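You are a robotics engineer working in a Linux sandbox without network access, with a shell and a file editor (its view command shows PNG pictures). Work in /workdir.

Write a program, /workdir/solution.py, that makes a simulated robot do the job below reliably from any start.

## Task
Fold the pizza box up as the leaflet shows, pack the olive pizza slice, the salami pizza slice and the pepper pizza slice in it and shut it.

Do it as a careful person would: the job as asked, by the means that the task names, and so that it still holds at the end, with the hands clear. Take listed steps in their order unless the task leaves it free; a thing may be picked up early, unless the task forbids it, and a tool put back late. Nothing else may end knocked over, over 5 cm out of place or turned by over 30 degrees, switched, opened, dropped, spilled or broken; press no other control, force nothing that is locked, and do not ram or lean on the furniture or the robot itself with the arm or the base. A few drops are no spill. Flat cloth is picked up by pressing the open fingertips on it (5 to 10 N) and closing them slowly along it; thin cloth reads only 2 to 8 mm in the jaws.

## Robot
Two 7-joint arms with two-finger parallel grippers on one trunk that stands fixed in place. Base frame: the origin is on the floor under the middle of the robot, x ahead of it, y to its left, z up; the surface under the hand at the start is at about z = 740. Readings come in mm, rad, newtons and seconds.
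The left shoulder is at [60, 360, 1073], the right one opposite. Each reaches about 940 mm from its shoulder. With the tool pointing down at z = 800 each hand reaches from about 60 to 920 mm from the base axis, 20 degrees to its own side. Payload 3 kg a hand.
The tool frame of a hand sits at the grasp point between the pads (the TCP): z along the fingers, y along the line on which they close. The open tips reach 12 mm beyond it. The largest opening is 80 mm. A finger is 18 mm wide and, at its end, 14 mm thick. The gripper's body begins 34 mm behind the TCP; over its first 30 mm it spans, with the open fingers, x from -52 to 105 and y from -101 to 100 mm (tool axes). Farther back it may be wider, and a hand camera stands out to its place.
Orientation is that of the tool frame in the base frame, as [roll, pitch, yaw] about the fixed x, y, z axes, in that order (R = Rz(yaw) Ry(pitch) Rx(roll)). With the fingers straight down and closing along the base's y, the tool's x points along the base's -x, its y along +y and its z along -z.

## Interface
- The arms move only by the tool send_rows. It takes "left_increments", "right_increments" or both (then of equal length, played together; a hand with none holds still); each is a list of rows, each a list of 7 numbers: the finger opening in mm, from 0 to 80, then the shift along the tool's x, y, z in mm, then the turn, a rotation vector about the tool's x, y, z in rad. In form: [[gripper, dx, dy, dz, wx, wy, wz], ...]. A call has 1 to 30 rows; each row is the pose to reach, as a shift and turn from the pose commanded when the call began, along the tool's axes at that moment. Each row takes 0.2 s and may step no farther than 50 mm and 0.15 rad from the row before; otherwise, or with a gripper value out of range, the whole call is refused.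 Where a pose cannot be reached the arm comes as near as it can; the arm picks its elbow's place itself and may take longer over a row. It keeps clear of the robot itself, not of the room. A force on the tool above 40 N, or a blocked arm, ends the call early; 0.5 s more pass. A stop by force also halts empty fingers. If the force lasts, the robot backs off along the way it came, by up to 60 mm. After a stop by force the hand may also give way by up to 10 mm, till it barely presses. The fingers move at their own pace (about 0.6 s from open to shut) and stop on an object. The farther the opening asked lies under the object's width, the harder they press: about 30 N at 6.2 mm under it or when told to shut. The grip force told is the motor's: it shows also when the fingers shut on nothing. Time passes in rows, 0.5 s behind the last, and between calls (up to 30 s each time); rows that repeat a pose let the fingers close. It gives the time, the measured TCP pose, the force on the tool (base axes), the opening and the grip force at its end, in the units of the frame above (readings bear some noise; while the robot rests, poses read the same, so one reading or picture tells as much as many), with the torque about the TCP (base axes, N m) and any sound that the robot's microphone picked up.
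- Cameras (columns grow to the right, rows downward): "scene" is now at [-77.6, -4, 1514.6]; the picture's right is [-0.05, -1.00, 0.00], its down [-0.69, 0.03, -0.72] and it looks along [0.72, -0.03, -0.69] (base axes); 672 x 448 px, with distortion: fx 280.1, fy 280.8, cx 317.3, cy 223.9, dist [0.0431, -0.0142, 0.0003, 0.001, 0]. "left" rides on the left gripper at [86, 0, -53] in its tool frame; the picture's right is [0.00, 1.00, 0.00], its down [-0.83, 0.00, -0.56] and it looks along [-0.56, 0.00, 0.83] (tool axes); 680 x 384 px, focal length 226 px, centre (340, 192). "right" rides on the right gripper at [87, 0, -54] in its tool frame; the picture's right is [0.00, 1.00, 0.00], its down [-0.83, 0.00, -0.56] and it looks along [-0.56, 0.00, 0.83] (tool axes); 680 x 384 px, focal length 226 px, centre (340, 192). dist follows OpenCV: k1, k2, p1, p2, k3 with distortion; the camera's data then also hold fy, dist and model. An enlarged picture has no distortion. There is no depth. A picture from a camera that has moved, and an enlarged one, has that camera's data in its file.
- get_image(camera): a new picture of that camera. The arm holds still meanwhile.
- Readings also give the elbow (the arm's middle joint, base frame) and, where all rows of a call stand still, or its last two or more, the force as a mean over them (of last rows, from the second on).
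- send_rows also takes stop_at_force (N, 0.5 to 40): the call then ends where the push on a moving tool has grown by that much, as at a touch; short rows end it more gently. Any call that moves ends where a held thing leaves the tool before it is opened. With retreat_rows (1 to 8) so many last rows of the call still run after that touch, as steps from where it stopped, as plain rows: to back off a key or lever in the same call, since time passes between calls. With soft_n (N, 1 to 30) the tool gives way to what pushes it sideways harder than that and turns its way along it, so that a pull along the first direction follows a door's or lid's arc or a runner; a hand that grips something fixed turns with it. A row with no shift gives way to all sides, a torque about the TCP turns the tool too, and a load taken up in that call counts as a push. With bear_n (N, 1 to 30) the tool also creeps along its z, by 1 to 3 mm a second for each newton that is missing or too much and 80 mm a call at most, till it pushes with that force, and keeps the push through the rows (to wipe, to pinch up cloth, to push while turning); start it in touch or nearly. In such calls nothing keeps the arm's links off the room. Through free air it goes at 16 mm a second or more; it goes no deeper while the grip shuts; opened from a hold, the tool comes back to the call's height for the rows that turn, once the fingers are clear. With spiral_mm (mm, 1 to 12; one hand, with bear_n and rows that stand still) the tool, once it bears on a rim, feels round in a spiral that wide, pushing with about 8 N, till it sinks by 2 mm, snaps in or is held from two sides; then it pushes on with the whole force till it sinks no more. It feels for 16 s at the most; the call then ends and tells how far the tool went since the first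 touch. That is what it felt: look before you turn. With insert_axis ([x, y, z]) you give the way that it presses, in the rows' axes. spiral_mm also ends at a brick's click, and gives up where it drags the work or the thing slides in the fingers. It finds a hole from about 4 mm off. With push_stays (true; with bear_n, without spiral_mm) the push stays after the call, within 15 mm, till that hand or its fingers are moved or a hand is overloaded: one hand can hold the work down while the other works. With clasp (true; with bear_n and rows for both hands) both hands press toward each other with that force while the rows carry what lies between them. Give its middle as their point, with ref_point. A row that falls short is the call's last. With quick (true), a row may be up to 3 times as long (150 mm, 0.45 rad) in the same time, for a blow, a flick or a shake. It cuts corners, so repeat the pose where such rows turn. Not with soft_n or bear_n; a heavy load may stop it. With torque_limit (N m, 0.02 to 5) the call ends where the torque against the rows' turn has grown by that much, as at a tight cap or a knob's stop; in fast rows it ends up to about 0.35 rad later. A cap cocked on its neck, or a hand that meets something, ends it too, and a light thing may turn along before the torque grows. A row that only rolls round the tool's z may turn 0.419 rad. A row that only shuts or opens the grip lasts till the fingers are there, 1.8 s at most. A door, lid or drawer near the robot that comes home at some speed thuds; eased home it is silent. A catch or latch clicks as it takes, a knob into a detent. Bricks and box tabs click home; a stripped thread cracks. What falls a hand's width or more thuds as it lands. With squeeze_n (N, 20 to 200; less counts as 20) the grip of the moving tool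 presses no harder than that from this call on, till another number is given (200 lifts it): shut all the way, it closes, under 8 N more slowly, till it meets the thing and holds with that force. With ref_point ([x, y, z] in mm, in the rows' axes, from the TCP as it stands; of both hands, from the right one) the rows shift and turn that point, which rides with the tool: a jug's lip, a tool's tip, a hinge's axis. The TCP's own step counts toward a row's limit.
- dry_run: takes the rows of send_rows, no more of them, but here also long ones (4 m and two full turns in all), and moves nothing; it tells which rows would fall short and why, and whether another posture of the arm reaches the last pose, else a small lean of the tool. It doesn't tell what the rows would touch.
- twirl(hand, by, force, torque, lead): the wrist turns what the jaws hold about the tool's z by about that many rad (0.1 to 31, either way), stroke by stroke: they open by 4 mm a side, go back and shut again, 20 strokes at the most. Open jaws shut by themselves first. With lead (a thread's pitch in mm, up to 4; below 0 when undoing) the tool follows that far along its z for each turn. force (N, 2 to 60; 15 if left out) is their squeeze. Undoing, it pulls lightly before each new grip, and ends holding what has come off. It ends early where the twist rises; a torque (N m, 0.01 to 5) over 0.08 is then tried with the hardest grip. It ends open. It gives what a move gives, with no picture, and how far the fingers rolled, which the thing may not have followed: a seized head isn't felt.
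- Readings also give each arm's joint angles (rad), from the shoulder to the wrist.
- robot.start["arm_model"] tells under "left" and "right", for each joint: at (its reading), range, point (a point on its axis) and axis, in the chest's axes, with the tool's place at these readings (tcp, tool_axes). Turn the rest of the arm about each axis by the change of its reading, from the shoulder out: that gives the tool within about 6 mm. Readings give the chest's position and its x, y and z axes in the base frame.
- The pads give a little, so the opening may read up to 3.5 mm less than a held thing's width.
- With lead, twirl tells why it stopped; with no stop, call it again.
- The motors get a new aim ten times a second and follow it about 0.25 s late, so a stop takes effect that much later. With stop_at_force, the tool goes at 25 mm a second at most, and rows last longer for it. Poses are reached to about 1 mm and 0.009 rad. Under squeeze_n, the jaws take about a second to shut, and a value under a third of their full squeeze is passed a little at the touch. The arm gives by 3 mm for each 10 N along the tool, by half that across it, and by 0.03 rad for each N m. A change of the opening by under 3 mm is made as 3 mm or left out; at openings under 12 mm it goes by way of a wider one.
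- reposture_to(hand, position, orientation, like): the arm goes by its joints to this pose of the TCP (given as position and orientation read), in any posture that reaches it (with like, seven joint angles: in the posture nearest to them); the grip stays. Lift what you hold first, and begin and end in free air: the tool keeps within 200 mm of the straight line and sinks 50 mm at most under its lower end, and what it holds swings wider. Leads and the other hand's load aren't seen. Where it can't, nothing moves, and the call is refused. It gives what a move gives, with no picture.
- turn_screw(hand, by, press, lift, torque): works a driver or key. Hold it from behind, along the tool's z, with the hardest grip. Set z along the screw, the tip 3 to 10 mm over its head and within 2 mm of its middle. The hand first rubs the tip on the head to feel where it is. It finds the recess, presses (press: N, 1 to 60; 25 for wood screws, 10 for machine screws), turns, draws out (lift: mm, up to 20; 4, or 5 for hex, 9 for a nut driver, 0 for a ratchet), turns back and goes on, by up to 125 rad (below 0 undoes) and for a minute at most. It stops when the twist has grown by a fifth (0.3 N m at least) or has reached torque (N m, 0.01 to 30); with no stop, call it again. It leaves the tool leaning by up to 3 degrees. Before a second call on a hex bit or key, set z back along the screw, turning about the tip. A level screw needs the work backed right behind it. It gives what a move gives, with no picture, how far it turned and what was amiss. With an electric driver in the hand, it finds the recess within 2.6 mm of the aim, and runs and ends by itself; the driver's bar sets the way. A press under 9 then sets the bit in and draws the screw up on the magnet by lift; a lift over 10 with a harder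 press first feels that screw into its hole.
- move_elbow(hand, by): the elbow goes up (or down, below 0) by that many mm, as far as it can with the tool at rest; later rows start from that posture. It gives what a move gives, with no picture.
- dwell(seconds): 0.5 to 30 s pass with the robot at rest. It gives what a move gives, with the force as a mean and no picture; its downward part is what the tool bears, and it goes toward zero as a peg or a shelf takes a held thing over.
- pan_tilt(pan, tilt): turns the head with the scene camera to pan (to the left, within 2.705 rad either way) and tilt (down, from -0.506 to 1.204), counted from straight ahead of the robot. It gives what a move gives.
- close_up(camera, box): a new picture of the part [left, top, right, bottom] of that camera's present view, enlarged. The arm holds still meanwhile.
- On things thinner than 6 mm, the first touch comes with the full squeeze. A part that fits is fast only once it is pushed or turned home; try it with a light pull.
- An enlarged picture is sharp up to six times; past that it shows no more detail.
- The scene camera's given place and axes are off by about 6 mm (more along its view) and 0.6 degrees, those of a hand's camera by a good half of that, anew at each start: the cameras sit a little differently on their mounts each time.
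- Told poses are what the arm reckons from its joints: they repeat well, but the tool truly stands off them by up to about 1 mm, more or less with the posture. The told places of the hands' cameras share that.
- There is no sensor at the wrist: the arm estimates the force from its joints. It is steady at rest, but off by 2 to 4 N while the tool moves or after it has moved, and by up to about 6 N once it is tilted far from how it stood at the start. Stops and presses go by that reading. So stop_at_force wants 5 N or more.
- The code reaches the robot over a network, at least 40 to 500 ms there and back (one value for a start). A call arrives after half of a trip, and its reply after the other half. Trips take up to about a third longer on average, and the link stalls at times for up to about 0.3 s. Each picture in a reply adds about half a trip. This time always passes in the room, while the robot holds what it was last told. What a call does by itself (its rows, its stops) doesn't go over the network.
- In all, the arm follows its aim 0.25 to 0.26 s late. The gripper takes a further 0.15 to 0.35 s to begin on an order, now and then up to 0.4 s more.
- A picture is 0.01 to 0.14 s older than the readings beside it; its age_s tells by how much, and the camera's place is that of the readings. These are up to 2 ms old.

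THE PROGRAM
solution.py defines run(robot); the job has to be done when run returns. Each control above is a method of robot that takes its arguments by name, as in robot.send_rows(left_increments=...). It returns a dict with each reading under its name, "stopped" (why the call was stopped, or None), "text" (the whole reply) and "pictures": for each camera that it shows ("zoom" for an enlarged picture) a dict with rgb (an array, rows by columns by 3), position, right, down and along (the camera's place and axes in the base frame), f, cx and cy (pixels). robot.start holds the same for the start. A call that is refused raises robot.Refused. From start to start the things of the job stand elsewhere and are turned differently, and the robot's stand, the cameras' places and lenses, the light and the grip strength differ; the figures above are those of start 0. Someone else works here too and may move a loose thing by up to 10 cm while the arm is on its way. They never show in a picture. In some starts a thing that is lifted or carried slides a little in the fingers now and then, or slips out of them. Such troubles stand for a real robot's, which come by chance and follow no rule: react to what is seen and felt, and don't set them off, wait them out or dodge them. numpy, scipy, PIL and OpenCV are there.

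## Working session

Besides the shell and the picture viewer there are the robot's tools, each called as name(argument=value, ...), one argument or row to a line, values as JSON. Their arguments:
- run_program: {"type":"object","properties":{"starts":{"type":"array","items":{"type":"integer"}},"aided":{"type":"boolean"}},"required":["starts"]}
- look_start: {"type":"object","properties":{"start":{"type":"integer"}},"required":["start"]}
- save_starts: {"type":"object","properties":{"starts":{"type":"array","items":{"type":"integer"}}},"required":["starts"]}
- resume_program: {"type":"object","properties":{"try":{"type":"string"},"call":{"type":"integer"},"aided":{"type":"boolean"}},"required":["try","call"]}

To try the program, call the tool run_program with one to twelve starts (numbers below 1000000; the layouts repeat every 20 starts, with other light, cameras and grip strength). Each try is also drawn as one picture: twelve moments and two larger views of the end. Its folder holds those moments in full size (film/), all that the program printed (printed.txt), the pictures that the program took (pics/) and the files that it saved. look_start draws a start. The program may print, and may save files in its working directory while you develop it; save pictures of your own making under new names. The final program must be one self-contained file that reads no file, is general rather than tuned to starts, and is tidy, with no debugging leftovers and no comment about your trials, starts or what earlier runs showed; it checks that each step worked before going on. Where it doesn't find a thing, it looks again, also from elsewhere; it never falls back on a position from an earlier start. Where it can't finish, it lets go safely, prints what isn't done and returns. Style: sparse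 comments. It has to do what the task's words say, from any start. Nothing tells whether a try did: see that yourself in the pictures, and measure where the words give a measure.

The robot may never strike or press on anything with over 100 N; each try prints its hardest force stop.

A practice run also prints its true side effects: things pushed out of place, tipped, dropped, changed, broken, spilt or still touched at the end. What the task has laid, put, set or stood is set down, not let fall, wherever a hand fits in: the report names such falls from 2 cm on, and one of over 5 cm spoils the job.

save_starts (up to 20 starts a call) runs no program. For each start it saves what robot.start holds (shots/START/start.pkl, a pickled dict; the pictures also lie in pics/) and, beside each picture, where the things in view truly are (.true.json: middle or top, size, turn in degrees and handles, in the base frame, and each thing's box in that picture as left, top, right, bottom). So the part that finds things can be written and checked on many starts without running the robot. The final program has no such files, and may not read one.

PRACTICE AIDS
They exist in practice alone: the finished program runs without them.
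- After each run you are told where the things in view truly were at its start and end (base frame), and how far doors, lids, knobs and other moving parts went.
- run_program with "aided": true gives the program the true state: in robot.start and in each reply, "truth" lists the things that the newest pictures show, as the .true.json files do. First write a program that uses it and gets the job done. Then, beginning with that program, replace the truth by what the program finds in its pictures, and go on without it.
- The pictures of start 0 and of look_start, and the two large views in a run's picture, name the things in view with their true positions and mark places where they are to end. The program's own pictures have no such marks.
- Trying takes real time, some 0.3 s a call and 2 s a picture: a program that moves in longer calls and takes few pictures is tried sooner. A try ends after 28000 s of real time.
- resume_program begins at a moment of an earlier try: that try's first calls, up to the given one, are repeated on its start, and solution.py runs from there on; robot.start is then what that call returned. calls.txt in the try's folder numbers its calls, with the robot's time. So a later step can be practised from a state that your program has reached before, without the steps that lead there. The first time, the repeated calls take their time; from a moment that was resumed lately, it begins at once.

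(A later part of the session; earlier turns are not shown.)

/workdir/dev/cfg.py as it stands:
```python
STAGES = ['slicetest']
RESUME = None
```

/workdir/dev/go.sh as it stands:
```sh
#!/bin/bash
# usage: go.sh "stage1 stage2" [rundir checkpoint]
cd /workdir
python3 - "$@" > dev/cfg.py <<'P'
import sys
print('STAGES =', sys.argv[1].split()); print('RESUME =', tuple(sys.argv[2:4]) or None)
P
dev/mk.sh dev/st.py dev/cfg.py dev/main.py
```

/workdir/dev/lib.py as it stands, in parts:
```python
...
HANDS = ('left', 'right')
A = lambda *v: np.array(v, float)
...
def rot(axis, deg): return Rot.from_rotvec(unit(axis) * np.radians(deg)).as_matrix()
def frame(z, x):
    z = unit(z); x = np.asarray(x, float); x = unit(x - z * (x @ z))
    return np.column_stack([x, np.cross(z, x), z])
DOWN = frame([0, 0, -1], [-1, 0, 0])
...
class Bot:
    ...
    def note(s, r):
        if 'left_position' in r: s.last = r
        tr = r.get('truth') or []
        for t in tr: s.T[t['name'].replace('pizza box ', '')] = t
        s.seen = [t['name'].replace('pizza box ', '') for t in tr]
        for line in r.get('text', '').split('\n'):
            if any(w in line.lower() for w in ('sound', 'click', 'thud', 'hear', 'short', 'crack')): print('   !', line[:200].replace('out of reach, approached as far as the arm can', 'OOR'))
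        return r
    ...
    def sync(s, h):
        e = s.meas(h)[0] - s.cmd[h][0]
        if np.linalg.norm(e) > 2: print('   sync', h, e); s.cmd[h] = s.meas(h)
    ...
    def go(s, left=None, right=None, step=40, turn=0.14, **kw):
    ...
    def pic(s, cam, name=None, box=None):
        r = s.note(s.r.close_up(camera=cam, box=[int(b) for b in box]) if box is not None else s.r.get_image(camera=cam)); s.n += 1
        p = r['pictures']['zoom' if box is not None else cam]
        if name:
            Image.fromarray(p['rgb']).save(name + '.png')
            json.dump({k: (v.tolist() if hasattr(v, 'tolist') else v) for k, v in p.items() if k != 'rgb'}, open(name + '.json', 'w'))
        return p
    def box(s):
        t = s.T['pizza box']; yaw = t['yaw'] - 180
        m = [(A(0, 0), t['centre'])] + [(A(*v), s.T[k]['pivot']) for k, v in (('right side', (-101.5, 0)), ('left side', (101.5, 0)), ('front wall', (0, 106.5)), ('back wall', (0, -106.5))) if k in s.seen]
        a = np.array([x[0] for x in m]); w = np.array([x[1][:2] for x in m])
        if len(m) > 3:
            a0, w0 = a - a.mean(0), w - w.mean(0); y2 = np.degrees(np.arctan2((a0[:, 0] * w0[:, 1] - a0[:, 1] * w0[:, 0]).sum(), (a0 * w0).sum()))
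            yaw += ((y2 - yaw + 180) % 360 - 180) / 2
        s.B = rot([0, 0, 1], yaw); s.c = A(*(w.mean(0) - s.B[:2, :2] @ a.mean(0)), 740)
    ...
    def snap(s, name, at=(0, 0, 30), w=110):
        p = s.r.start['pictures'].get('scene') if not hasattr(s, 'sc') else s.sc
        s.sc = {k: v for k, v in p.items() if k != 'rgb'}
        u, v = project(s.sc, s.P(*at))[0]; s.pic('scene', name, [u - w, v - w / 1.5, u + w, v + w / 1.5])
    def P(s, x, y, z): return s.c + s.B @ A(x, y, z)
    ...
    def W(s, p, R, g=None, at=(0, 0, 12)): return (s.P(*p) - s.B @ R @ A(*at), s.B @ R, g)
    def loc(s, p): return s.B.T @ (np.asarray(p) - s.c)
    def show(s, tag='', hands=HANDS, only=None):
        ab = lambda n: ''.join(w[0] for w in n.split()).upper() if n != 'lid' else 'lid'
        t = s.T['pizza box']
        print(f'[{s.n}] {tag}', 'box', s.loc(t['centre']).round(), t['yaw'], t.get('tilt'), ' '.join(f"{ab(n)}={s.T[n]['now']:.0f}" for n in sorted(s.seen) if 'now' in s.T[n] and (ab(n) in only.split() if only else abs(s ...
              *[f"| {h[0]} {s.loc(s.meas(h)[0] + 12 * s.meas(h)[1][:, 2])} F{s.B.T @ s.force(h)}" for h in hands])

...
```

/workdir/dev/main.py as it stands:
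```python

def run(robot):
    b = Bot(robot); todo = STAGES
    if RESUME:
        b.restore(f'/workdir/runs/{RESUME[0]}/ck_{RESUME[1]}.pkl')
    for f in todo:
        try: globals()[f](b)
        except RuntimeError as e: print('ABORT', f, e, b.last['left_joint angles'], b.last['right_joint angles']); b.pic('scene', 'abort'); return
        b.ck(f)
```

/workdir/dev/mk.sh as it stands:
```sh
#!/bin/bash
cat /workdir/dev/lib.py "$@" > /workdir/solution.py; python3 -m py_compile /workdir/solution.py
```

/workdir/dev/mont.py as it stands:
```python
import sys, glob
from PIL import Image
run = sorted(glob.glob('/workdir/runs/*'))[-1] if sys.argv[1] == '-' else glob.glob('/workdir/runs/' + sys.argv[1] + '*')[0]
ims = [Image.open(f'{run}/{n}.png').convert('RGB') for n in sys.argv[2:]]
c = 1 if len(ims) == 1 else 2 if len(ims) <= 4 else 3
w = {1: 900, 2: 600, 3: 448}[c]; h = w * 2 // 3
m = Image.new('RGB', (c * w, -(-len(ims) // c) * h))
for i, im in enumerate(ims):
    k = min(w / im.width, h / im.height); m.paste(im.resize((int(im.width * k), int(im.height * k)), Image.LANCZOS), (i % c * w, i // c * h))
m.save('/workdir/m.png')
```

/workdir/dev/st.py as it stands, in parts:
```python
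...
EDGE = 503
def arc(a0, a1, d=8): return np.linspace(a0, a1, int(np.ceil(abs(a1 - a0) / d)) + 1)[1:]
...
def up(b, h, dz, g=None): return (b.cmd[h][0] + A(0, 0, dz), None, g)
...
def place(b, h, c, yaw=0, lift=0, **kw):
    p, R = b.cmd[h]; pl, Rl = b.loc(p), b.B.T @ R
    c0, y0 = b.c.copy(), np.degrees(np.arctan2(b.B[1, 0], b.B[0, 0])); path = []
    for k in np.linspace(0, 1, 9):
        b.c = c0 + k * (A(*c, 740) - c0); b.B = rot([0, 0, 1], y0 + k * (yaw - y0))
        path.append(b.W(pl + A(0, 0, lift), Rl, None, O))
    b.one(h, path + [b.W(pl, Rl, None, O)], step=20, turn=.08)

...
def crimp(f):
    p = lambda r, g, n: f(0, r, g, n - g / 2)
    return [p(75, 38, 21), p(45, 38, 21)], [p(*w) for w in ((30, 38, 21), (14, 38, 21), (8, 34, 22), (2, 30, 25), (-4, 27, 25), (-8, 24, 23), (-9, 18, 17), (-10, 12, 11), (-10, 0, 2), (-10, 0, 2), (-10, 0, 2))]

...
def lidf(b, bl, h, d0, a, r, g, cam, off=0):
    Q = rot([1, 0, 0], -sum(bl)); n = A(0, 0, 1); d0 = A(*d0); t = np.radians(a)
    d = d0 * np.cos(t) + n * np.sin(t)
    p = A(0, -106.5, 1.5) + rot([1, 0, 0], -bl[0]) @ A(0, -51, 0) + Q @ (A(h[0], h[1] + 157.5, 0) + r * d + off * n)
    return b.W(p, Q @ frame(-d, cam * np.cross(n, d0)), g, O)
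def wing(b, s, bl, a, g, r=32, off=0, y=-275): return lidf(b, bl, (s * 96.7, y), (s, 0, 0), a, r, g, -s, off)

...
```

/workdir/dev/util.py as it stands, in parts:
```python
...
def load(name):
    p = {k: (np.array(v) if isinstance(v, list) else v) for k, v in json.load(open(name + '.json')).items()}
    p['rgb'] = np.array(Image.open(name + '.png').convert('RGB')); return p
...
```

```bash
cd /workdir
python3 dev/mont.py - apepper bpepper asalami csalami; python3 - <<'E'
import json,pickle
for s in range(20):
    d={}
    for c in ('scene','left','right'):
        t=json.load(open(f'/workdir/shots/{s}/pics/000_{c}.true.json'))
        for x in (t if isinstance(t,list) else t['things']): d[x['name']]=x
    print(s,[(k[:3],[int(v) for v in x['centre'][:2]],[int(v) for v in x['size']],int(x['yaw'])) for k,x in d.items() if 'slice' in k], d['pizza box']['size'][:2], d['pizza box']['centre'][:2], d['pizza box']['yaw'])
E
```

```text
0 [('oli', [666, 205], [104, 48, 17], -103), ('sal', [748, 191], [104, 48, 17], -100), ('pep', [831, 177], [104, 48, 17], -97)] [203.0, 213.0] [697.0, -176.0] -169.0
1 [('oli', [859, 281], [104, 48, 17], 123), ('sal', [791, 232], [104, 48, 17], 126), ('pep', [723, 183], [104, 48, 17], 129)] [203.0, 213.0] [719.0, -122.0] -176.0
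2 [('oli', [870, 467], [104, 48, 17], 146), ('sal', [826, 395], [104, 48, 17], 149), ('pep', [782, 323], [104, 48, 17], 152)] [203.0, 213.0] [661.0, -41.0] 162.0
3 [('oli', [768, 314], [104, 48, 17], 67), ('sal', [689, 342], [104, 48, 17], 70), ('pep', [610, 371], [104, 48, 17], 73)] [203.0, 213.0] [677.0, 12.0] 164.0
4 [('oli', [778, 302], [104, 48, 17], 3), ('sal', [769, 385], [104, 48, 17], 6), ('pep', [760, 469], [104, 48, 17], 9)] [203.0, 213.0] [702.0, -37.0] 172.0
5 [('oli', [787, 383], [104, 48, 17], -137), ('sal', [848, 325], [104, 48, 17], -134), ('pep', [908, 267], [104, 48, 17], -131)] [203.0, 213.0] [653.0, 34.0] -174.0
6 [('oli', [685, 318], [104, 48, 17], 177), ('sal', [684, 234], [104, 48, 17], 180), ('pep', [684, 150], [104, 48, 17], -177)] [203.0, 213.0] [692.0, -152.0] 162.0
7 [('oli', [881, 267], [104, 48, 17], 119), ('sal', [810, 222], [104, 48, 17], 122), ('pep', [739, 177], [104, 48, 17], 125)] [203.0, 213.0] [659.0, -110.0] -162.0
8 [('oli', [824, 225], [104, 48, 17], 82), ('sal', [740, 232], [104, 48, 17], 85), ('pep', [656, 240], [104, 48, 17], 88)] [203.0, 213.0] [622.0, -98.0] -180.0
9 [('oli', [806, 185], [104, 48, 17], 94), ('sal', [723, 176], [104, 48, 17], 97), ('pep', [639, 166], [104, 48, 17], 100)] [203.0, 213.0] [663.0, -140.0] 162.0
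10 [('oli', [707, 477], [104, 48, 17], 167), ('sal', [692, 395], [104, 48, 17], 170), ('pep', [677, 312], [104, 48, 17], 173)] [203.0, 213.0] [692.0, -29.0] 165.0
11 [('oli', [753, 215], [104, 48, 17], 73), ('sal', [671, 234], [104, 48, 17], 76), ('pep', [589, 254], [104, 48, 17], 79)] [203.0, 213.0] [711.0, -108.0] 179.0
12 [('oli', [778, 232], [104, 48, 17], 103), ('sal', [697, 208], [104, 48, 17], 106), ('pep', [616, 185], [104, 48, 17], 109)] [203.0, 213.0] [678.0, -199.0] 171.0
13 [('oli', [647, 225], [104, 48, 17], -98), ('sal', [731, 218], [104, 48, 17], -95), ('pep', [814, 210], [104, 48, 17], -92)] [203.0, 213.0] [705.0, -113.0] 173.0
14 [('oli', [616, 348], [104, 48, 17], -99), ('sal', [700, 339], [104, 48, 17], -96), ('pep', [783, 331], [104, 48, 17], -93)] [203.0, 213.0] [655.0, -6.0] 171.0
15 [('oli', [870, 259], [104, 48, 17], 64), ('sal', [792, 292], [104, 48, 17], 67), ('pep', [715, 324], [104, 48, 17], 70)] [203.0, 213.0] [637.0, -25.0] 180.0
16 [('oli', [699, 365], [104, 48, 17], -129), ('sal', [768, 316], [104, 48, 17], -126), ('pep', [836, 267], [104, 48, 17], -123)] [203.0, 213.0] [724.0, -25.0] -178.0
17 [('oli', [743, 392], [104, 48, 17], -142), ('sal', [798, 329], [104, 48, 17], -139), ('pep', [853, 265], [104, 48, 17], -136)] [203.0, 213.0] [706.0, 4.0] -175.0
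18 [('oli', [841, 194], [104, 48, 17], 99), ('sal', [759, 176], [104, 48, 17], 102), ('pep', [677, 158], [104, 48, 17], 105)] [203.0, 213.0] [661.0, -192.0] -180.0
19 [('oli', [773, 328], [104, 48, 17], 120), ('sal', [703, 282], [104, 48, 17], 123), ('pep', [633, 235], [104, 48, 17], 126)] [203.0, 213.0] [646.0, -117.0] 171.0
```

View /workdir/m.png

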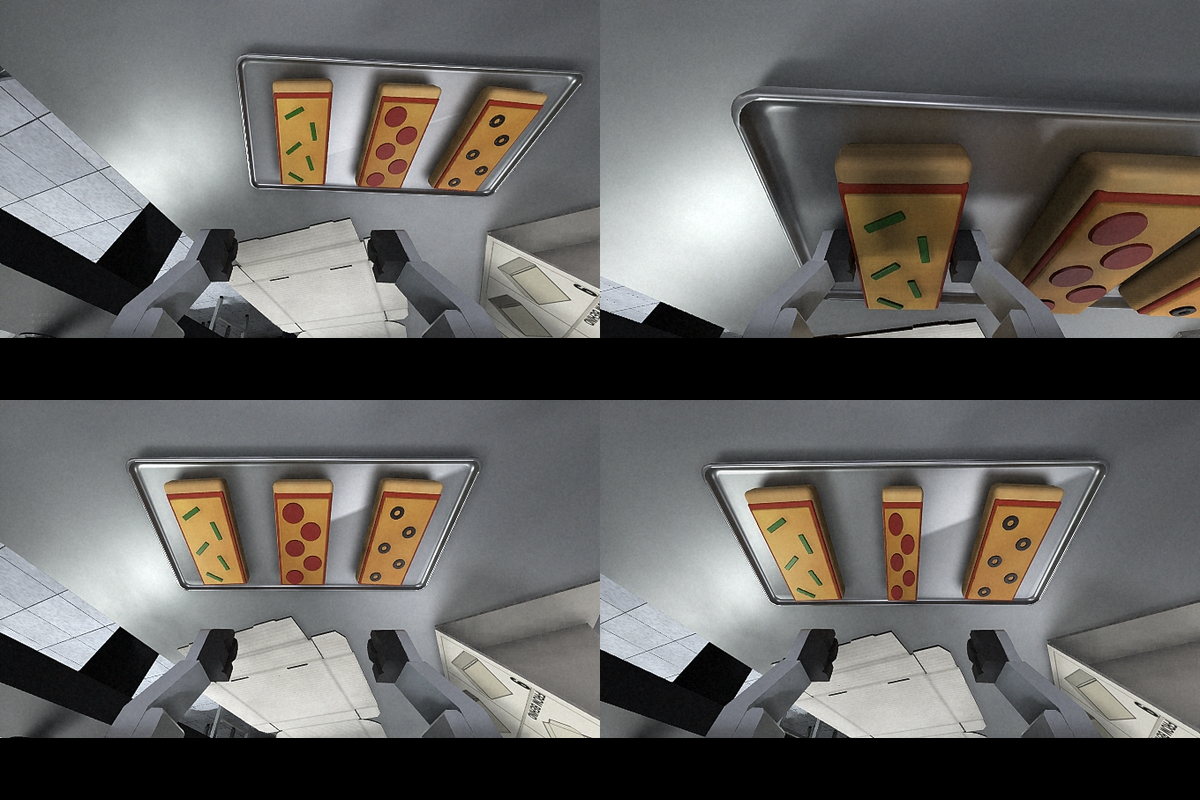

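```bash
cd /workdir && cat >> dev/st.py <<'E'

def BL(b): return b.T['back wall']['now'], b.T['lid']['now']
def lidflap(b):
    b.home('right', (500, -500, 1000))
    place(b, 'left', (EDGE + 140, -110), -32, lift=1)
    f = lambda el, a, g, r=30, off=0: lidf(b, (el, 0), (0, -360), (0, -1, 0), a, r, g, -1, off)
    b.go(right=[f(-1, 50, 70, 200), f(-1, 15, 70, 100)])
    b.go(right=[f(-1, 15, 70), f(-1, 15, 70), f(-1, 15, 0), f(-1, 15, 0)], step=12); print(b.last['right_finger_gap'])
    b.go(right=[f(e, 15, 0) for e in arc(-1, 88, 5)], step=25); b.snap('n0', w=150); b.show('up', only='BW lid LF')
    b.go(right=[f(e, 15, 0) for e in arc(88, 26, 5)], step=25)
    place2(b, (EDGE + 140, -110), -12)
    b.go(right=[f(26, a, 0) for a in [*arc(15, 120, 6), 120]], step=25); b.snap('n1', (0, -200, 100), 130); b.show('flap', only='BW lid LF')
    b.go(right=[f(26, a, 0) for a in arc(120, 62)] + [f(26, 62, 50), f(26, 62, 50), f(26, 62, 50, 80), f(26, 30, 42, 100, 11)]); b.snap('n2', (0, -200, 100), 130); b.show('free', [], 'BW lid LF')
    bl = BL(b); v = lambda a, g, r=30, off=0: lidf(b, bl, (0, -360), (0, -1, 0), a, r, g, -1, off)
    near, push = crimp(lambda a, r, g, off: v(a, g, r, off))
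    b.go(right=near[:1], step=15); b.pic('right', 'n3')
    b.go(right=near[1:] + push, step=6); b.snap('n4', (0, -200, 100), 130); b.show('crimp', only='BW lid LF'); print(b.last['right_finger_gap'])
    b.go(right=[v(0, *w) for w in ((20, -10, 8), (30, -6, 12), (36, 2, 10), (40, 14, 6), (40, 60, 6))], step=10)
    b.home('right', (500, -500, 1000)); b.snap('n5', (0, -200, 100), 130); b.show('free', [], 'BW lid LF')

def place2(b, c, yaw):
    held = {h: (b.loc(b.cmd[h][0]), b.B.T @ b.cmd[h][1]) for h in HANDS}
    c0, y0 = b.c.copy(), np.degrees(np.arctan2(b.B[1, 0], b.B[0, 0])); path = {h: [] for h in HANDS}
    for k in np.linspace(0, 1, 9):
        b.c = c0 + k * (A(*c, 740) - c0); b.B = rot([0, 0, 1], y0 + k * (yaw - y0))
        for h in HANDS: path[h].append(b.W(*held[h], None, O))
    b.go(**path, step=20, turn=.08)

def wings2(b):
    place(b, 'left', (670, -90), -90, lift=1); b.snap('w0', (0, -150, 60), 150); b.show('S', ['left'], 'BW lid LF')
    bl = BL(b)
    v = lambda a, g, r=32, bl=bl: wing(b, 1, bl, a, g, r)
    w = lambda a, g, r=32, bl=bl: wing(b, -1, bl, a, g, r)
    b.go(left=[(None, None, 30)] * 2 + [up(b, 'left', 90, 30)]); b.sync('left')
    b.go(left=[((600, 120, 950), frame([0, 0, -1], [0, 1, 0]), 60), ((480, 150, 980), DOWN, 60), w(50, 70, 150), w(20, 70, 100)], right=[None, None, v(50, 70, 150), v(20, 70, 100)])
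    b.go(left=[w(20, 70), w(20, 70), w(20, 0), w(20, 0)], right=[v(20, 70), v(20, 70), v(20, 0), v(20, 0)], step=12); print(b.last['left_finger_gap'], b.last['right_finger_gap'])
    b.go(left=[w(a, 0) for a in [*arc(20, 105, 6), 105]], right=[v(a, 0) for a in [*arc(20, 105, 6), 105]]); b.snap('w1', (0, -150, 60), 150); b.show('fold', only='LLW RLW BW lid')
    b.go(**{h: [f(a, 0) for a in arc(105, 56)] + [f(56, 42), f(56, 42), f(56, 42, 110)] for h, f in (('left', w), ('right', v))})
    b.home('right'); b.home('left'); b.snap('w2', (0, -150, 60), 150); b.show('free', []); b.box()

def pack(b):
    for name, (X, Y, turn) in (('pepper', (0, -48, 90)), ('salami', (36, 31, 0)), ('olive', (-36, 31, 0))):
        b.pic('scene'); t = b.T[name + ' pizza slice']; c = A(*t['centre']); R = rot([0, 0, 1], t['yaw'] - 180) @ DOWN
        if R[1, 0] - .5 * R[0, 0] < 0: R = rot([0, 0, 1], 180) @ R
        b.go(left=[(c + A(0, 0, 120), R, 66), (c + A(0, 0, 30), R, 66)])
        b.go(left=[(c + A(0, 0, 7), R, 66), (None, None, 52), (None, None, 52)], step=12); b.go(left=[(None, None, 43.5)] * 3); print(b.last['left_finger_gap'], b.last['left_finger_force'])
        Q = rot([0, 0, 1], -turn) @ DOWN; p = b.P(X, Y, 21)
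        b.go(left=[up(b, 'left', 20), up(b, 'left', 100), (p + A(0, 0, 90), Q), (p + A(0, 0, 45), Q)], step=30, turn=.1)
        b.go(left=[(p, Q), (p, Q), (p, Q, 53), (p, Q, 53), (p, Q, 53)], step=8); b.show(name, ['left'], 'BW')
        b.go(left=[(p + A(0, 0, 30), Q), (p + A(0, 0, 120), Q)], step=15); b.pic('left', 'p' + name); print(b.loc(b.T[name + ' pizza slice']['centre']))
    b.home('left'); b.snap('p', (0, -100, 60), 150); b.box()

def close(b):
    b.snap('c', (0, -100, 60), 150); b.box(); bl = BL(b); print(bl)
    def q(s, be, la, a, out=0, t=30):
        p = b.loc(lidf(b, (be, la), (s * 96.7, -157.5 - 160), (s, 0, 0), a, 24, 0, 1, 0)[0]) + A(s * (1.5 + out), 0, 0)
        z = A(-s * np.cos(np.radians(t)), 0, -np.sin(np.radians(t)))
        return b.W(p, frame(z, [0, 0, 1]), 0, (9, 0, 12))
    def both(*ws, **kw): b.go(left=[q(-1, *w) for w in ws], right=[q(1, *w) for w in ws], **kw)
    def leg(*k):
        k = np.array(k, float); return [(*(k[i] + t * (k[i + 1] - k[i])), 98) for i in range(len(k) - 1) for t in np.linspace(0, 1, 5)[1:]]
    for h, s in (('left', -1), ('right', 1)):
        p, R, _ = q(s, *bl, 56, 60); b.home(h, p + A(0, 0, 40), R)
    both((*bl, 56, 60), (*bl, 56, 15)); both((*bl, 56, 0), (*bl, 75), (*bl, 98), (*bl, 98), step=5); b.snap('c0', (0, -150, 60), 130); b.show('squeezed', only='LLW RLW BW lid')
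    both(*leg(bl, (60, 10), (75, 32)), step=15); b.snap('c1', (0, -50, 100), 130); b.show('up', only='LLW RLW BW lid')
    both(*leg((75, 32), (85, 55)), step=12); b.snap('c2', (0, 0, 80), 100); b.show('140', only='LLW RLW BW lid')
    both(*leg((85, 55), (90, 70)), step=8); b.snap('c3', (0, 0, 80), 100); b.show('160', only='LLW RLW BW lid')
    both((90, 70, 98, 10), (90, 70, 98, 80), step=10); b.snap('c4', (0, 0, 80), 100); b.show('free', [], 'LLW RLW BW lid LF')
    b.home('right'); b.home('left'); b.snap('c5', (0, 0, 80), 100); b.box()
def home(b):
    def t(ph, s=175): return b.W((0, -106.5 + s * np.cos(np.radians(ph)), 54 + s * np.sin(np.radians(ph))), DOWN, 0)
    b.go(right=[t(45), t(30)]); b.go(right=[t(a) for a in arc(30, 0, 3)] + [t(0)] * 2, step=8); b.snap('d0', (0, 0, 60), 90); b.show('home', ['right'], 'LLW RLW BW lid LF')
    b.go(right=[up(b, 'right', 150)]); b.home('right')
    for i in range(2): b.note(b.r.dwell(seconds=30)); b.snap('d1', (0, 0, 60), 90); b.show('free', [])
E
dev/go.sh "tucks lidflap wings2 pack close home" 025_start15 backears
```

```text
(no output)
```

resume_program(
  try="025_start15",
  call=98,
  aided=true,
)

```text
start 15: the program ran to its end; ended at 371 s after 58 calls; force stops 1, the hardest at 40 N; side effects: pizza salami is still touched; picture: runs/039_start15/film.png
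truly, at the start (base frame, mm): pizza box middle [637.0, -25.0, 741.0], turned 180.0 degrees; olive pizza slice middle [870.0, 259.0, 753.0], turned 64.0 degrees; pizza box inside top [637.0, -26.0, 743.0], turned 180.0 degrees; salami pizza slice middle [792.0, 292.0, 753.0], turned 67.0 degrees; pepper pizza slice middle [715.0, 324.0, 753.0], turned 70.0 degrees; pizza box right back ear middle [509.0, -156.0, 741.0], turned to 0.0 degrees (shut 90.0, open 0.0); pizza box back wall middle [636.0, -157.0, 741.0], turned to -0.0 degrees (shut 90.0, open 0.0); pizza box right lid wing middle [519.0, -287.0, 741.0], turned to 0.0 degrees (shut 90.0, open 0.0); pizza box right side middle [509.0, -24.0, 741.0], turned to -0.0 degrees (shut 90.0, open 0.0); pizza box lid middle [636.0, -284.0, 741.0], turned to 0.0 degrees (shut 90.0, open 0.0); pizza box left back ear middle [763.0, -157.0, 741.0], turned to 0.0 degrees (shut 90.0, open 0.0); pizza box left lid wing middle [753.0, -288.0, 741.0], turned to 0.0 degrees (shut 90.0, open 0.0); pizza box inner wall middle [637.0, 165.0, 741.0], turned to 0.0 degrees (shut 90.0, open 0.0); pizza box lid flap middle [636.0, -406.0, 741.0], turned to 0.0 degrees (shut 90.0, open 0.0); pizza box left side middle [764.0, -25.0, 741.0], turned to 0.0 degrees (shut 90.0, open 0.0); pizza box right front ear middle [510.0, 108.0, 741.0], turned to -0.0 degrees (shut 90.0, open 0.0)
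truly, at the end (base frame, mm): pizza box middle [669.0, -91.0, 741.0], turned 90.0 degrees; olive pizza slice middle [870.0, 259.0, 753.0], turned 64.0 degrees; pizza box inside top [667.0, -91.0, 743.0], turned 90.0 degrees; salami pizza slice middle [699.0, -125.0, 775.0], turned -180.0 degrees; pepper pizza slice middle [621.0, -91.0, 752.0], turned 90.0 degrees; pizza box left side middle [669.0, -192.0, 767.0], turned to 91.4 degrees (shut 90.0, open 0.0); pizza box inner wall middle [769.0, -92.0, 769.0], turned to 98.3 degrees (shut 90.0, open 0.0); pizza box wall top middle [773.0, -92.0, 793.0], turned to 80.8 degrees (shut 90.0, open 0.0); pizza box front wall middle [776.0, -92.0, 767.0], turned to 89.5 degrees (shut 90.0, open 0.0); pizza box right front ear middle [773.0, -19.0, 767.0], turned to 89.6 degrees (shut 90.0, open 0.0); pizza box right side middle [669.0, 10.0, 767.0], turned to 89.2 degrees (shut 90.0, open 0.0); pizza box left back ear middle [564.0, -164.0, 766.0], turned to 87.3 degrees (shut 90.0, open 0.0); pizza box back wall middle [539.0, -91.0, 751.0], turned to 21.3 degrees (shut 90.0, open 0.0); pizza box right back ear middle [565.0, -18.0, 767.0], turned to 87.3 degrees (shut 90.0, open 0.0); pizza box left lid wing middle [421.0, -202.0, 810.0], turned to 45.5 degrees (shut 90.0, open 0.0); pizza box lid middle [419.0, -91.0, 795.0], turned to -1.3 degrees (shut 90.0, open 0.0)
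truly, parts that move: pizza box right back ear turns from 90 (shut) to 0 (open) degrees: 0 at the start, 0 to 162.1 on the way, 87.3 at the end; pizza box back wall turns from 90 (shut) to 0 (open) degrees: -0 at the start, -0.5 to 77.2 on the way, 21.3 at the end; pizza box right lid wing turns from 90 (shut) to 0 (open) degrees: 0 at the start, 0 to 86.2 on the way, 45.8 at the end; pizza box right side turns from 90 (shut) to 0 (open) degrees: -0 at the start, -0 to 90.5 on the way, 89.2 at the end; pizza box lid turns from 90 (shut) to 0 (open) degrees: 0 at the start, -4.6 to 13 on the way, -1.3 at the end; pizza box left back ear turns from 90 (shut) to 0 (open) degrees: 0 at the start, 0 to 162 on the way, 87.3 at the end; pizza box left lid wing turns from 90 (shut) to 0 (open) degrees: 0 at the start, 0 to 86 on the way, 45.5 at the end; pizza box inner wall turns from 90 (shut) to 0 (open) degrees: 0 at the start, 0 to 98.3 on the way, 98.3 at the end
[90] tuck box [0. 1. 2.] -180.0 0 LBE=162 LS=92 RBE=74 RS=90 | l [-101.9   76.3   29.9] F[-3.  -0.3 -1.6] | r [ 94.9 -69.2  21.8] F[-0.7 -0.9 -0.2]
16.9 0.2
[92]   free box [-1.  0.  2.] 180.0 0 LBE=88 LS=92 RBE=74 RS=90
[95] tuck box [0. 1. 2.] -180.0 0 LBE=87 LS=92 RBE=162 RS=90 | l [-101.7   76.4   29.9] F[-0.5  0.9  0. ] | r [-93.8 -68.3  20.9] F[-0.7 -2.1  0.4]
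16.9 0.4
[97]   free box [-1.  0.  2.] 180.0 0 LBE=87 LS=92 RBE=88 RS=90
== checkpoint tucks t=245.1
2.9
[102] up box [-1. -1.  3.] 148.0 1 BW=77 lid=13 LF=12 | l [-102.5   76.1   29.6] F[-4.7 -1.   1.3] | r [   0.3 -111.7  273. ] F[-0.2 -0.4  0.6]
[106] flap box [-1. -0.  2.] 168.0 0 BW=25 lid=1 LF=119 | l [-101.9   76.5   29.1] F[-3.6  0.1 -1.7] | r [   0.2 -320.4  123.4] F[3.7 0.6 0.7]
[108] free box [0. 0. 2.] 168.0 0 BW=23 lid=-1 LF=62
[112] crimp box [0. 9. 2.] 169.0 0 BW=26 lid=-5 LF=95 | l [-101.8   83.9   30.4] F[-9.1 15.8  5.4] | r [   2.9 -333.2   92.6] F[  3.6 -23.4  12.8]
0.0
[114] free box [-1. -0.  2.] 168.0 0 BW=23 lid=-2 LF=63
== checkpoint lidflap t=295.2
[116] S box [-1. -1.  2.] 90.0 0 BW=22 | l [-102.    74.9   30. ] F[-1.1 -3.7  3.3]
2.9 2.9
   stopped: stopped in row 14 (right hand): the force on the tool passed its limit at 40 N (the readin
[122] fold box [0. 0. 2.] 90.0 0 BW=21 LLW=86 lid=-1 RLW=86 | l [ -98.9 -256.4   80.3] F[ 2.2 -2.5  0.6] | r [  98.1 -256.1   81.1] F[-1.6 -0.6 -0.6]
[124] free box [ 1. -1.  1.] 90.0 0 BW=21 LBE=87 LLW=46 LS=91 lid=-1 LF=62 RBE=87 RLW=46 RS=89 WT=81
== checkpoint wings2 t=333.4
   stopped: stopped in row 3 (left hand): the held thing left the tool; the commanded pose is now the 
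42.2 2.7
[131] pepper box [-0.  0.  1.] 90.0 0 BW=21 | l [  0.  -47.7   9.1] F[-1.8 -2.9 -0.6]
[ -0.2 -47.9  12. ]
   stopped: stopped in row 2 (left hand): the held thing left the tool; the commanded pose is now the 
42.2 2.6
   ! left hand OOR: row 4 (row 4: the arm is stretched; short by 8.0 mm and 0.0 rad)
ABORT pack reach [0.658, 1.419, -0.026, 0.49, 0.031, 1.237, 0.644] [0.061, -0.227, 0.065, 2.381, 0.017, 0.986, 0.115]
```

```bash
cd /workdir && python3 dev/mont.py - n2 n3 n4 w1; grep -n -A16 "^def flap" runs/034_start15/solution.py; grep -n -A3 "^def crimp" runs/034_start15/solution.py; grep -n "crimp\|half\|near" runs/034_start15/printed.txt
```

```text
341:def flap(b):
342-    bl = (40, 0)
343-    b.go(right=[((450, -480, 1050), DOWN, 60)])
344-    place(b, 'left', (700, -100), -40, lift=0); b.snap('p0', (0, -120, 60), 130); b.show('placed', only='BW lid')
345-    def f(a, g, r=30, off=0, x=55): return lidf(b, bl, (x, -360), (0, -1, 0), a, r, g, -1, off)
346-    b.go(right=[f(30, 60, 150), f(20, 60, 80)])
347-    b.go(right=[f(20, 60), f(20, 60), f(20, 0), f(20, 0)], step=12); print(b.last['right_finger_gap'])
348-    b.go(right=[f(a, 0) for a in [*arc(20, 115, 6), 115]]); b.snap('p1', (0, -200, 100), 130); b.show('fold', only='LF BW lid')
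349-    b.go(right=[f(a, 0) for a in arc(115, 60)] + [f(60, 42), f(60, 42), f(60, 42, 80), f(30, 42, 100, 11, 0)])
350-    near, push = crimp(lambda a, r, g, off: f(a, g, r, off, 10))
351-    b.go(right=near, step=15); b.snap('p2', (0, -200, 100), 130); b.show('near', only='LF BW lid')
352-    b.go(right=push, step=6); b.snap('p3', (0, -200, 100), 130); b.show('crimp', only='LF BW lid'); print(b.last['right_finger_gap'])
353-    out = ((20, -10, 8), (30, -6, 12), (36, 2, 10), (40, 14, 6), (40, 60, 6))
354-    b.go(right=[f(0, *w, 10) for w in out] + [f(20, 40, 130, 6, 0)], step=10)
355-    b.go(left=[wing(b, -1, bl, 0, *w, -265) for w in out] + [wing(b, -1, bl, 60, 40, 150, 6, -265)], step=10); b.snap('p4', (0, -120, 60), 130); b.show('free', [])
356-
357-def recrimp(b):
283:def crimp(f):
284-    p = lambda r, g, n: f(0, r, g, n - g / 2)
285-    return [p(75, 38, 21), p(45, 38, 21)], [p(*w) for w in ((30, 38, 21), (14, 38, 21), (8, 34, 22), (2, 30, 25), (-4, 27, 25), (-8, 24, 23), (-9, 18, 17), (-10, 12, 11), (-10, 0, 2), (-10, 0, 2), (-10, 0, 2))]
286-
2:[136] near box [1. 1. 2.] 170.0 0 BW=24 lid=-2 LF=86 | l [-101.8   74.9   29.9] F[-1.1  0.4  3.3] | r [ -29.9 -369.9  116.1] F[-1.8 -0.8  3.5]
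3:[138] crimp box [1. 2. 2.] 170.0 0 BW=25 lid=-2 LF=172 | l [-101.6   76.4   29.9] F[-1.8  5.   3.6] | r [ -29.8 -320.6   95.8] F[-0.1 -5.   5.4]
6:== checkpoint recrimp t=403.2
```

View /workdir/m.png

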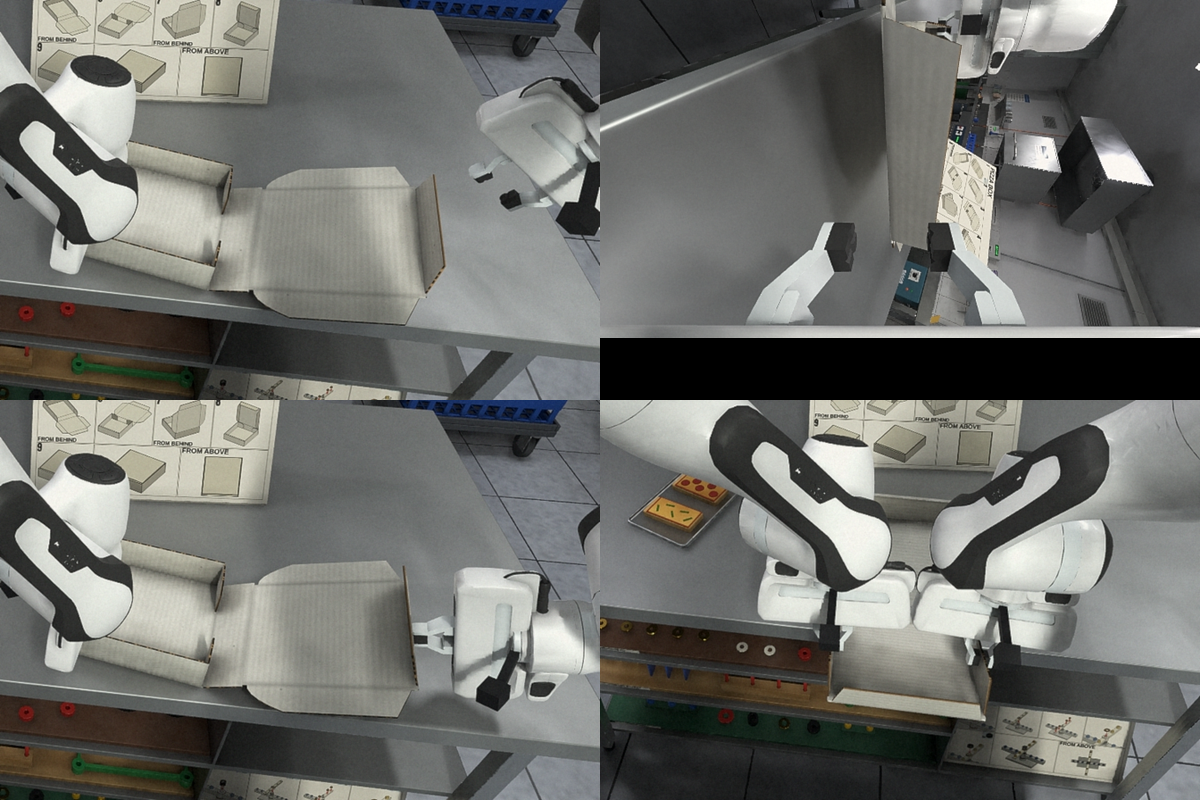

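```bash
cd /workdir && python3 - <<'E'
s=open('dev/st.py').read()
a=s.index("    return [p(75, 38, 21)"); b=s.index("\n",a)
s=s[:a]+"    return [p(75, 48, 22), p(45, 48, 22)], [p(*w) for w in ((30, 48, 22), (6, 48, 22), (-1, 46, 22), (-6, 37, 21), (-8, 25, 19), (-9, 17, 15), (-10, 12, 10), (-10, 0, 2), (-10, 0, 2), (-10, 0, 2))]"+s[b:]
s=s.replace("place(b, 'left', (670, -90), -90, lift=1); b.snap('w0'","place(b, 'left', (660, -62), -90, lift=1); b.snap('w0'")
a=s.index("    b.go(left=[w(a, 0) for a in [*arc(20, 105"); b=s.index("    b.go(**{h: [f(a, 0) for a in arc(105, 56)]")
s=s[:a]+"""    b.go(right=[v(a, 0) for a in [*arc(20, 108, 6), 108, *arc(108, 50)]]); b.go(left=[w(a, 0) for a in [*arc(20, 108, 6), 108, *arc(108, 50)]]); b.snap('w1', (0, -150, 60), 150); b.show('fold', only='LLW RLW BW lid')
"""+s[b:].replace("[f(a, 0) for a in arc(105, 56)] + ","")
s=s.replace("b.go(right=near[1:] + push, step=6); b.snap('n4'","b.go(right=near[1:] + push[:3], step=6); b.pic('right', 'n6'); b.show('half', only='BW lid LF'); b.go(right=push[3:], step=6); b.snap('n4'")
open('dev/st.py','w').write(s)
E
grep -n "245.1\|244.\|245." runs/039_start15/calls.txt | head; dev/go.sh "lidflap wings2 pack close home" 039_start15 tucks
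```

```text
107:107 245.1 s send_rows
108:108 245.4 s close_up
```

resume_program(
  try="039_start15",
  call=108,
  aided=true,
)

```text
start 15: the program ran to its end; ended at 384 s after 55 calls; force stops 0; side effects: none; picture: runs/040_start15/film.png
truly, at the start (base frame, mm): pizza box middle [637.0, -25.0, 741.0], turned 180.0 degrees; olive pizza slice middle [870.0, 259.0, 753.0], turned 64.0 degrees; pizza box inside top [637.0, -26.0, 743.0], turned 180.0 degrees; salami pizza slice middle [792.0, 292.0, 753.0], turned 67.0 degrees; pepper pizza slice middle [715.0, 324.0, 753.0], turned 70.0 degrees; pizza box right back ear middle [509.0, -156.0, 741.0], turned to 0.0 degrees (shut 90.0, open 0.0); pizza box back wall middle [636.0, -157.0, 741.0], turned to -0.0 degrees (shut 90.0, open 0.0); pizza box right lid wing middle [519.0, -287.0, 741.0], turned to 0.0 degrees (shut 90.0, open 0.0); pizza box right side middle [509.0, -24.0, 741.0], turned to -0.0 degrees (shut 90.0, open 0.0); pizza box lid middle [636.0, -284.0, 741.0], turned to 0.0 degrees (shut 90.0, open 0.0); pizza box left back ear middle [763.0, -157.0, 741.0], turned to 0.0 degrees (shut 90.0, open 0.0); pizza box left lid wing middle [753.0, -288.0, 741.0], turned to 0.0 degrees (shut 90.0, open 0.0); pizza box inner wall middle [637.0, 165.0, 741.0], turned to 0.0 degrees (shut 90.0, open 0.0); pizza box lid flap middle [636.0, -406.0, 741.0], turned to 0.0 degrees (shut 90.0, open 0.0); pizza box left side middle [764.0, -25.0, 741.0], turned to 0.0 degrees (shut 90.0, open 0.0); pizza box right front ear middle [510.0, 108.0, 741.0], turned to -0.0 degrees (shut 90.0, open 0.0)
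truly, at the end (base frame, mm): pizza box middle [660.0, -63.0, 741.0], turned 90.0 degrees; olive pizza slice middle [870.0, 259.0, 753.0], turned 64.0 degrees; pizza box inside top [659.0, -63.0, 743.0], turned 90.0 degrees; salami pizza slice middle [692.0, -99.0, 752.0], turned 180.0 degrees; pepper pizza slice middle [613.0, -62.0, 752.0], turned 90.0 degrees; pizza tray middle [792.0, 292.0, 745.0], turned 67.0 degrees; pizza box right front ear middle [764.0, 9.0, 767.0], turned to 89.6 degrees (shut 90.0, open 0.0); pizza box left lid wing middle [410.0, -171.0, 807.0], turned to 51.5 degrees (shut 90.0, open 0.0); pizza box right side middle [661.0, 39.0, 767.0], turned to 89.3 degrees (shut 90.0, open 0.0); pizza box wall top middle [764.0, -63.0, 793.0], turned to 80.8 degrees (shut 90.0, open 0.0); pizza box left back ear middle [555.0, -135.0, 766.0], turned to 87.3 degrees (shut 90.0, open 0.0); pizza box front wall middle [767.0, -63.0, 767.0], turned to 89.5 degrees (shut 90.0, open 0.0); pizza box inner wall middle [760.0, -63.0, 769.0], turned to 98.3 degrees (shut 90.0, open 0.0); pizza box left side middle [660.0, -164.0, 767.0], turned to 91.4 degrees (shut 90.0, open 0.0); pizza box lid middle [409.0, -61.0, 791.0], turned to -1.4 degrees (shut 90.0, open 0.0); pizza box lid flap middle [321.0, -61.0, 843.0], turned to 94.3 degrees (shut 90.0, open 0.0)
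truly, parts that move: pizza box right back ear turns from 90 (shut) to 0 (open) degrees: 0 at the start, 0 to 162.1 on the way, 87.3 at the end; pizza box back wall turns from 90 (shut) to 0 (open) degrees: -0 at the start, -0.4 to 77 on the way, 19.9 at the end; pizza box right lid wing turns from 90 (shut) to 0 (open) degrees: 0 at the start, 0 to 51.3 on the way, 51.2 at the end; pizza box right side turns from 90 (shut) to 0 (open) degrees: -0 at the start, -0 to 90.5 on the way, 89.3 at the end; pizza box lid turns from 90 (shut) to 0 (open) degrees: 0 at the start, -1.9 to 13.1 on the way, -1.4 at the end; pizza box left back ear turns from 90 (shut) to 0 (open) degrees: 0 at the start, 0 to 162 on the way, 87.3 at the end; pizza box left lid wing turns from 90 (shut) to 0 (open) degrees: 0 at the start, 0 to 51.5 on the way, 51.5 at the end; pizza box inner wall turns from 90 (shut) to 0 (open) degrees: 0 at the start, 0 to 98.3 on the way, 98.3 at the end
2.9
[102] up box [-1. -1.  3.] 148.0 1 BW=77 lid=13 LF=12 | l [-102.3   75.7   29.5] F[-4.4 -1.2  1.8] | r [   0.3 -112.4  273.6] F[-0.8 -0.5  0.4]
[106] flap box [-1. -0.  2.] 168.0 0 BW=25 lid=1 LF=119 | l [-102.    76.5   29.6] F[-3.1  0.5 -1.6] | r [  -0.4 -320.2  123.7] F[3.  1.2 0.5]
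[108] free box [0. 0. 2.] 168.0 0 BW=22 lid=-1 LF=62
[112] half box [0. 4. 2.] 168.0 0 BW=25 lid=-1 LF=115 | l [-101.9   79.5   30.5] F[-5.9  6.6  4. ] | r [   0.5 -337.3   88.5] F[  1.7 -11.6   8.4]
[114] crimp box [0. 4. 2.] 168.0 0 BW=22 lid=-1 LF=172 | l [-101.9   79.3   30.4] F[-5.   7.9  3.8] | r [   1.1 -325.4   87.6] F[ 1.3 -7.5  6.9]
4.6
[116] free box [0. 0. 2.] 168.0 0 BW=21 lid=-2 LF=94
== checkpoint lidflap t=296.7
[118] S box [-1. -1.  2.] 90.0 0 BW=21 | l [-102.2   74.9   29.5] F[ 1.2 -4.2  0.4]
2.9 2.9
[125] fold box [ 1. -0.  1.] 90.0 0 BW=20 LLW=50 lid=-1 RLW=50 | l [-111.  -260.    73.2] F[ 1.6 -1.8  1.6] | r [ 109.3 -260.2   72.2] F[-0.3 -0.9 -0.6]
[127] free box [ 1. -0.  1.] 90.0 0 BW=20 LBE=87 LLW=52 LS=91 lid=-1 LF=94 RBE=87 RLW=51 RS=89 WT=81
== checkpoint wings2 t=338.1
   stopped: stopped in row 3 (left hand): the held thing left the tool; the commanded pose is now the 
42.0 2.2
[134] pepper box [ 0. -0.  1.] 90.0 0 BW=20 | l [  0.  -47.9   9.3] F[-1.1 -3.5  1.4]
[ -0.4 -47.4  12. ]
   stopped: stopped in row 3 (left hand): the held thing left the tool; the commanded pose is now the 
42.4 2.7
[143] salami box [ 0. -0.  1.] 90.0 0 BW=20 | l [36.4 30.7  9.5] F[ 0.1 -2.4  1.7]
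[36.3 31.7 12. ]
   ! left hand OOR: row 15 (row 15: the arm is stretched; short by 25.0 mm and 0.122 rad)
ABORT pack reach [0.096, 1.3, 0.197, 0.487, -0.192, 1.361, -1.714] [0.087, -0.227, 0.038, 2.379, 0.017, 0.99, 0.119]
```

```bash
cd /workdir
python3 - <<'E'
s=open('dev/st.py').read()
s=s.replace("""        b.go(left=[(c + A(0, 0, 120), R, 66), (c + A(0, 0, 30), R, 66)])
        b.go(left=[(c + A(0, 0, 7), R, 66), (None, None, 52)""","""        pit = 25 if np.hypot(c[0] - 60, c[1] - 360) > 790 else 0; R = R @ rot([0, 1, 0], pit); c = c + A(0, 0, pit * .1)
        b.go(left=[(c + A(0, 0, 120), R, 66), (c + A(0, 0, 30), R, 66)])
        b.go(left=[(c + A(0, 0, 7), R, 66), (None, None, 52)""")
s=s.replace("(p + A(0, 0, 90), Q), (p + A(0, 0, 45), Q)], step=30","(p + A(0, 0, 90), Q @ rot([0, 1, 0], pit)), (p + A(0, 0, 45), Q)], step=30")
open('dev/st.py','w').write(s)
E
grep -n " 33[78]\." runs/040_start15/calls.txt | head; dev/go.sh "pack close home" 040_start15 wings2
```

```text
141:141 338.1 s reposture_to
142:142 338.4 s close_up
143:143 338.9 s get_image
```

resume_program(
  try="040_start15",
  call=142,
  aided=true,
)

```text
start 15: the program ran to its end; ended at 392 s after 25 calls; force stops 0; side effects: pizza olive is still touched; picture: runs/041_start15/film.png
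truly, at the start (base frame, mm): pizza box middle [637.0, -25.0, 741.0], turned 180.0 degrees; olive pizza slice middle [870.0, 259.0, 753.0], turned 64.0 degrees; pizza box inside top [637.0, -26.0, 743.0], turned 180.0 degrees; salami pizza slice middle [792.0, 292.0, 753.0], turned 67.0 degrees; pepper pizza slice middle [715.0, 324.0, 753.0], turned 70.0 degrees; pizza box right back ear middle [509.0, -156.0, 741.0], turned to 0.0 degrees (shut 90.0, open 0.0); pizza box back wall middle [636.0, -157.0, 741.0], turned to -0.0 degrees (shut 90.0, open 0.0); pizza box right lid wing middle [519.0, -287.0, 741.0], turned to 0.0 degrees (shut 90.0, open 0.0); pizza box right side middle [509.0, -24.0, 741.0], turned to -0.0 degrees (shut 90.0, open 0.0); pizza box lid middle [636.0, -284.0, 741.0], turned to 0.0 degrees (shut 90.0, open 0.0); pizza box left back ear middle [763.0, -157.0, 741.0], turned to 0.0 degrees (shut 90.0, open 0.0); pizza box left lid wing middle [753.0, -288.0, 741.0], turned to 0.0 degrees (shut 90.0, open 0.0); pizza box inner wall middle [637.0, 165.0, 741.0], turned to 0.0 degrees (shut 90.0, open 0.0); pizza box lid flap middle [636.0, -406.0, 741.0], turned to 0.0 degrees (shut 90.0, open 0.0); pizza box left side middle [764.0, -25.0, 741.0], turned to 0.0 degrees (shut 90.0, open 0.0); pizza box right front ear middle [510.0, 108.0, 741.0], turned to -0.0 degrees (shut 90.0, open 0.0)
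truly, at the end (base frame, mm): pizza box middle [660.0, -63.0, 741.0], turned 90.0 degrees; olive pizza slice middle [834.0, 204.0, 850.0], turned 87.0 degrees; pizza box inside top [659.0, -63.0, 743.0], turned 90.0 degrees; salami pizza slice middle [691.0, -98.0, 752.0], turned 180.0 degrees; pepper pizza slice middle [612.0, -62.0, 752.0], turned 90.0 degrees; pizza tray middle [792.0, 292.0, 745.0], turned 67.0 degrees; pizza box right front ear middle [764.0, 9.0, 767.0], turned to 89.6 degrees (shut 90.0, open 0.0); pizza box right side middle [661.0, 39.0, 767.0], turned to 89.3 degrees (shut 90.0, open 0.0); pizza box wall top middle [764.0, -63.0, 793.0], turned to 80.8 degrees (shut 90.0, open 0.0); pizza box front wall middle [767.0, -63.0, 767.0], turned to 89.5 degrees (shut 90.0, open 0.0); pizza box inner wall middle [760.0, -63.0, 769.0], turned to 98.3 degrees (shut 90.0, open 0.0); pizza box left lid wing middle [410.0, -171.0, 807.0], turned to 51.5 degrees (shut 90.0, open 0.0); pizza box left back ear middle [555.0, -135.0, 766.0], turned to 87.3 degrees (shut 90.0, open 0.0); pizza box left side middle [660.0, -164.0, 767.0], turned to 91.4 degrees (shut 90.0, open 0.0); pizza box right back ear middle [556.0, 11.0, 767.0], turned to 87.3 degrees (shut 90.0, open 0.0); pizza box leaflet middle [1018.0, -107.0, 873.0], turned -85.0 degrees
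truly, parts that move: pizza box right back ear turns from 90 (shut) to 0 (open) degrees: 0 at the start, 0 to 88.8 on the way, 87.3 at the end; pizza box back wall turns from 90 (shut) to 0 (open) degrees: -0 at the start, -0.4 to 77 on the way, 19.9 at the end; pizza box right lid wing turns from 90 (shut) to 0 (open) degrees: 0 at the start, 0 to 51.3 on the way, 51.2 at the end; pizza box right side turns from 90 (shut) to 0 (open) degrees: -0 at the start, -0 to 90.5 on the way, 89.3 at the end; pizza box lid turns from 90 (shut) to 0 (open) degrees: 0 at the start, -1.9 to 13.1 on the way, -1.4 at the end; pizza box left back ear turns from 90 (shut) to 0 (open) degrees: 0 at the start, 0 to 89.2 on the way, 87.3 at the end; pizza box left lid wing turns from 90 (shut) to 0 (open) degrees: 0 at the start, 0 to 51.5 on the way, 51.5 at the end; pizza box inner wall turns from 90 (shut) to 0 (open) degrees: 0 at the start, 0 to 98.3 on the way, 98.3 at the end
   stopped: stopped in row 3 (left hand): the held thing left the tool; the commanded pose is now the 
42.0 2.8
[134] pepper box [ 0. -0.  1.] 90.0 0 BW=20 | l [ -0.3 -48.1   9.1] F[ 0.2 -3.   2.4]
[ -0.4 -48.4  12. ]
   stopped: stopped in row 3 (left hand): the held thing left the tool; the commanded pose is now the 
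42.2 1.9
[143] salami box [ 0. -0.  1.] 90.0 0 BW=20 | l [36.1 30.7  9. ] F[-0.2 -2.3  1.9]
[35.3 30.7 12. ]
   stopped: stopped in row 3 (left hand): the held thing left the tool; the commanded pose is now the 
43.5 1.9
   ! left hand OOR: row 9 (row 9: the arm is stretched; short by 14.0 mm and 0.087 rad)
ABORT pack reach [0.326, 1.339, -0.089, 0.463, -0.339, 1.457, -1.269] [0.087, -0.227, 0.038, 2.379, 0.017, 0.99, 0.119]
```

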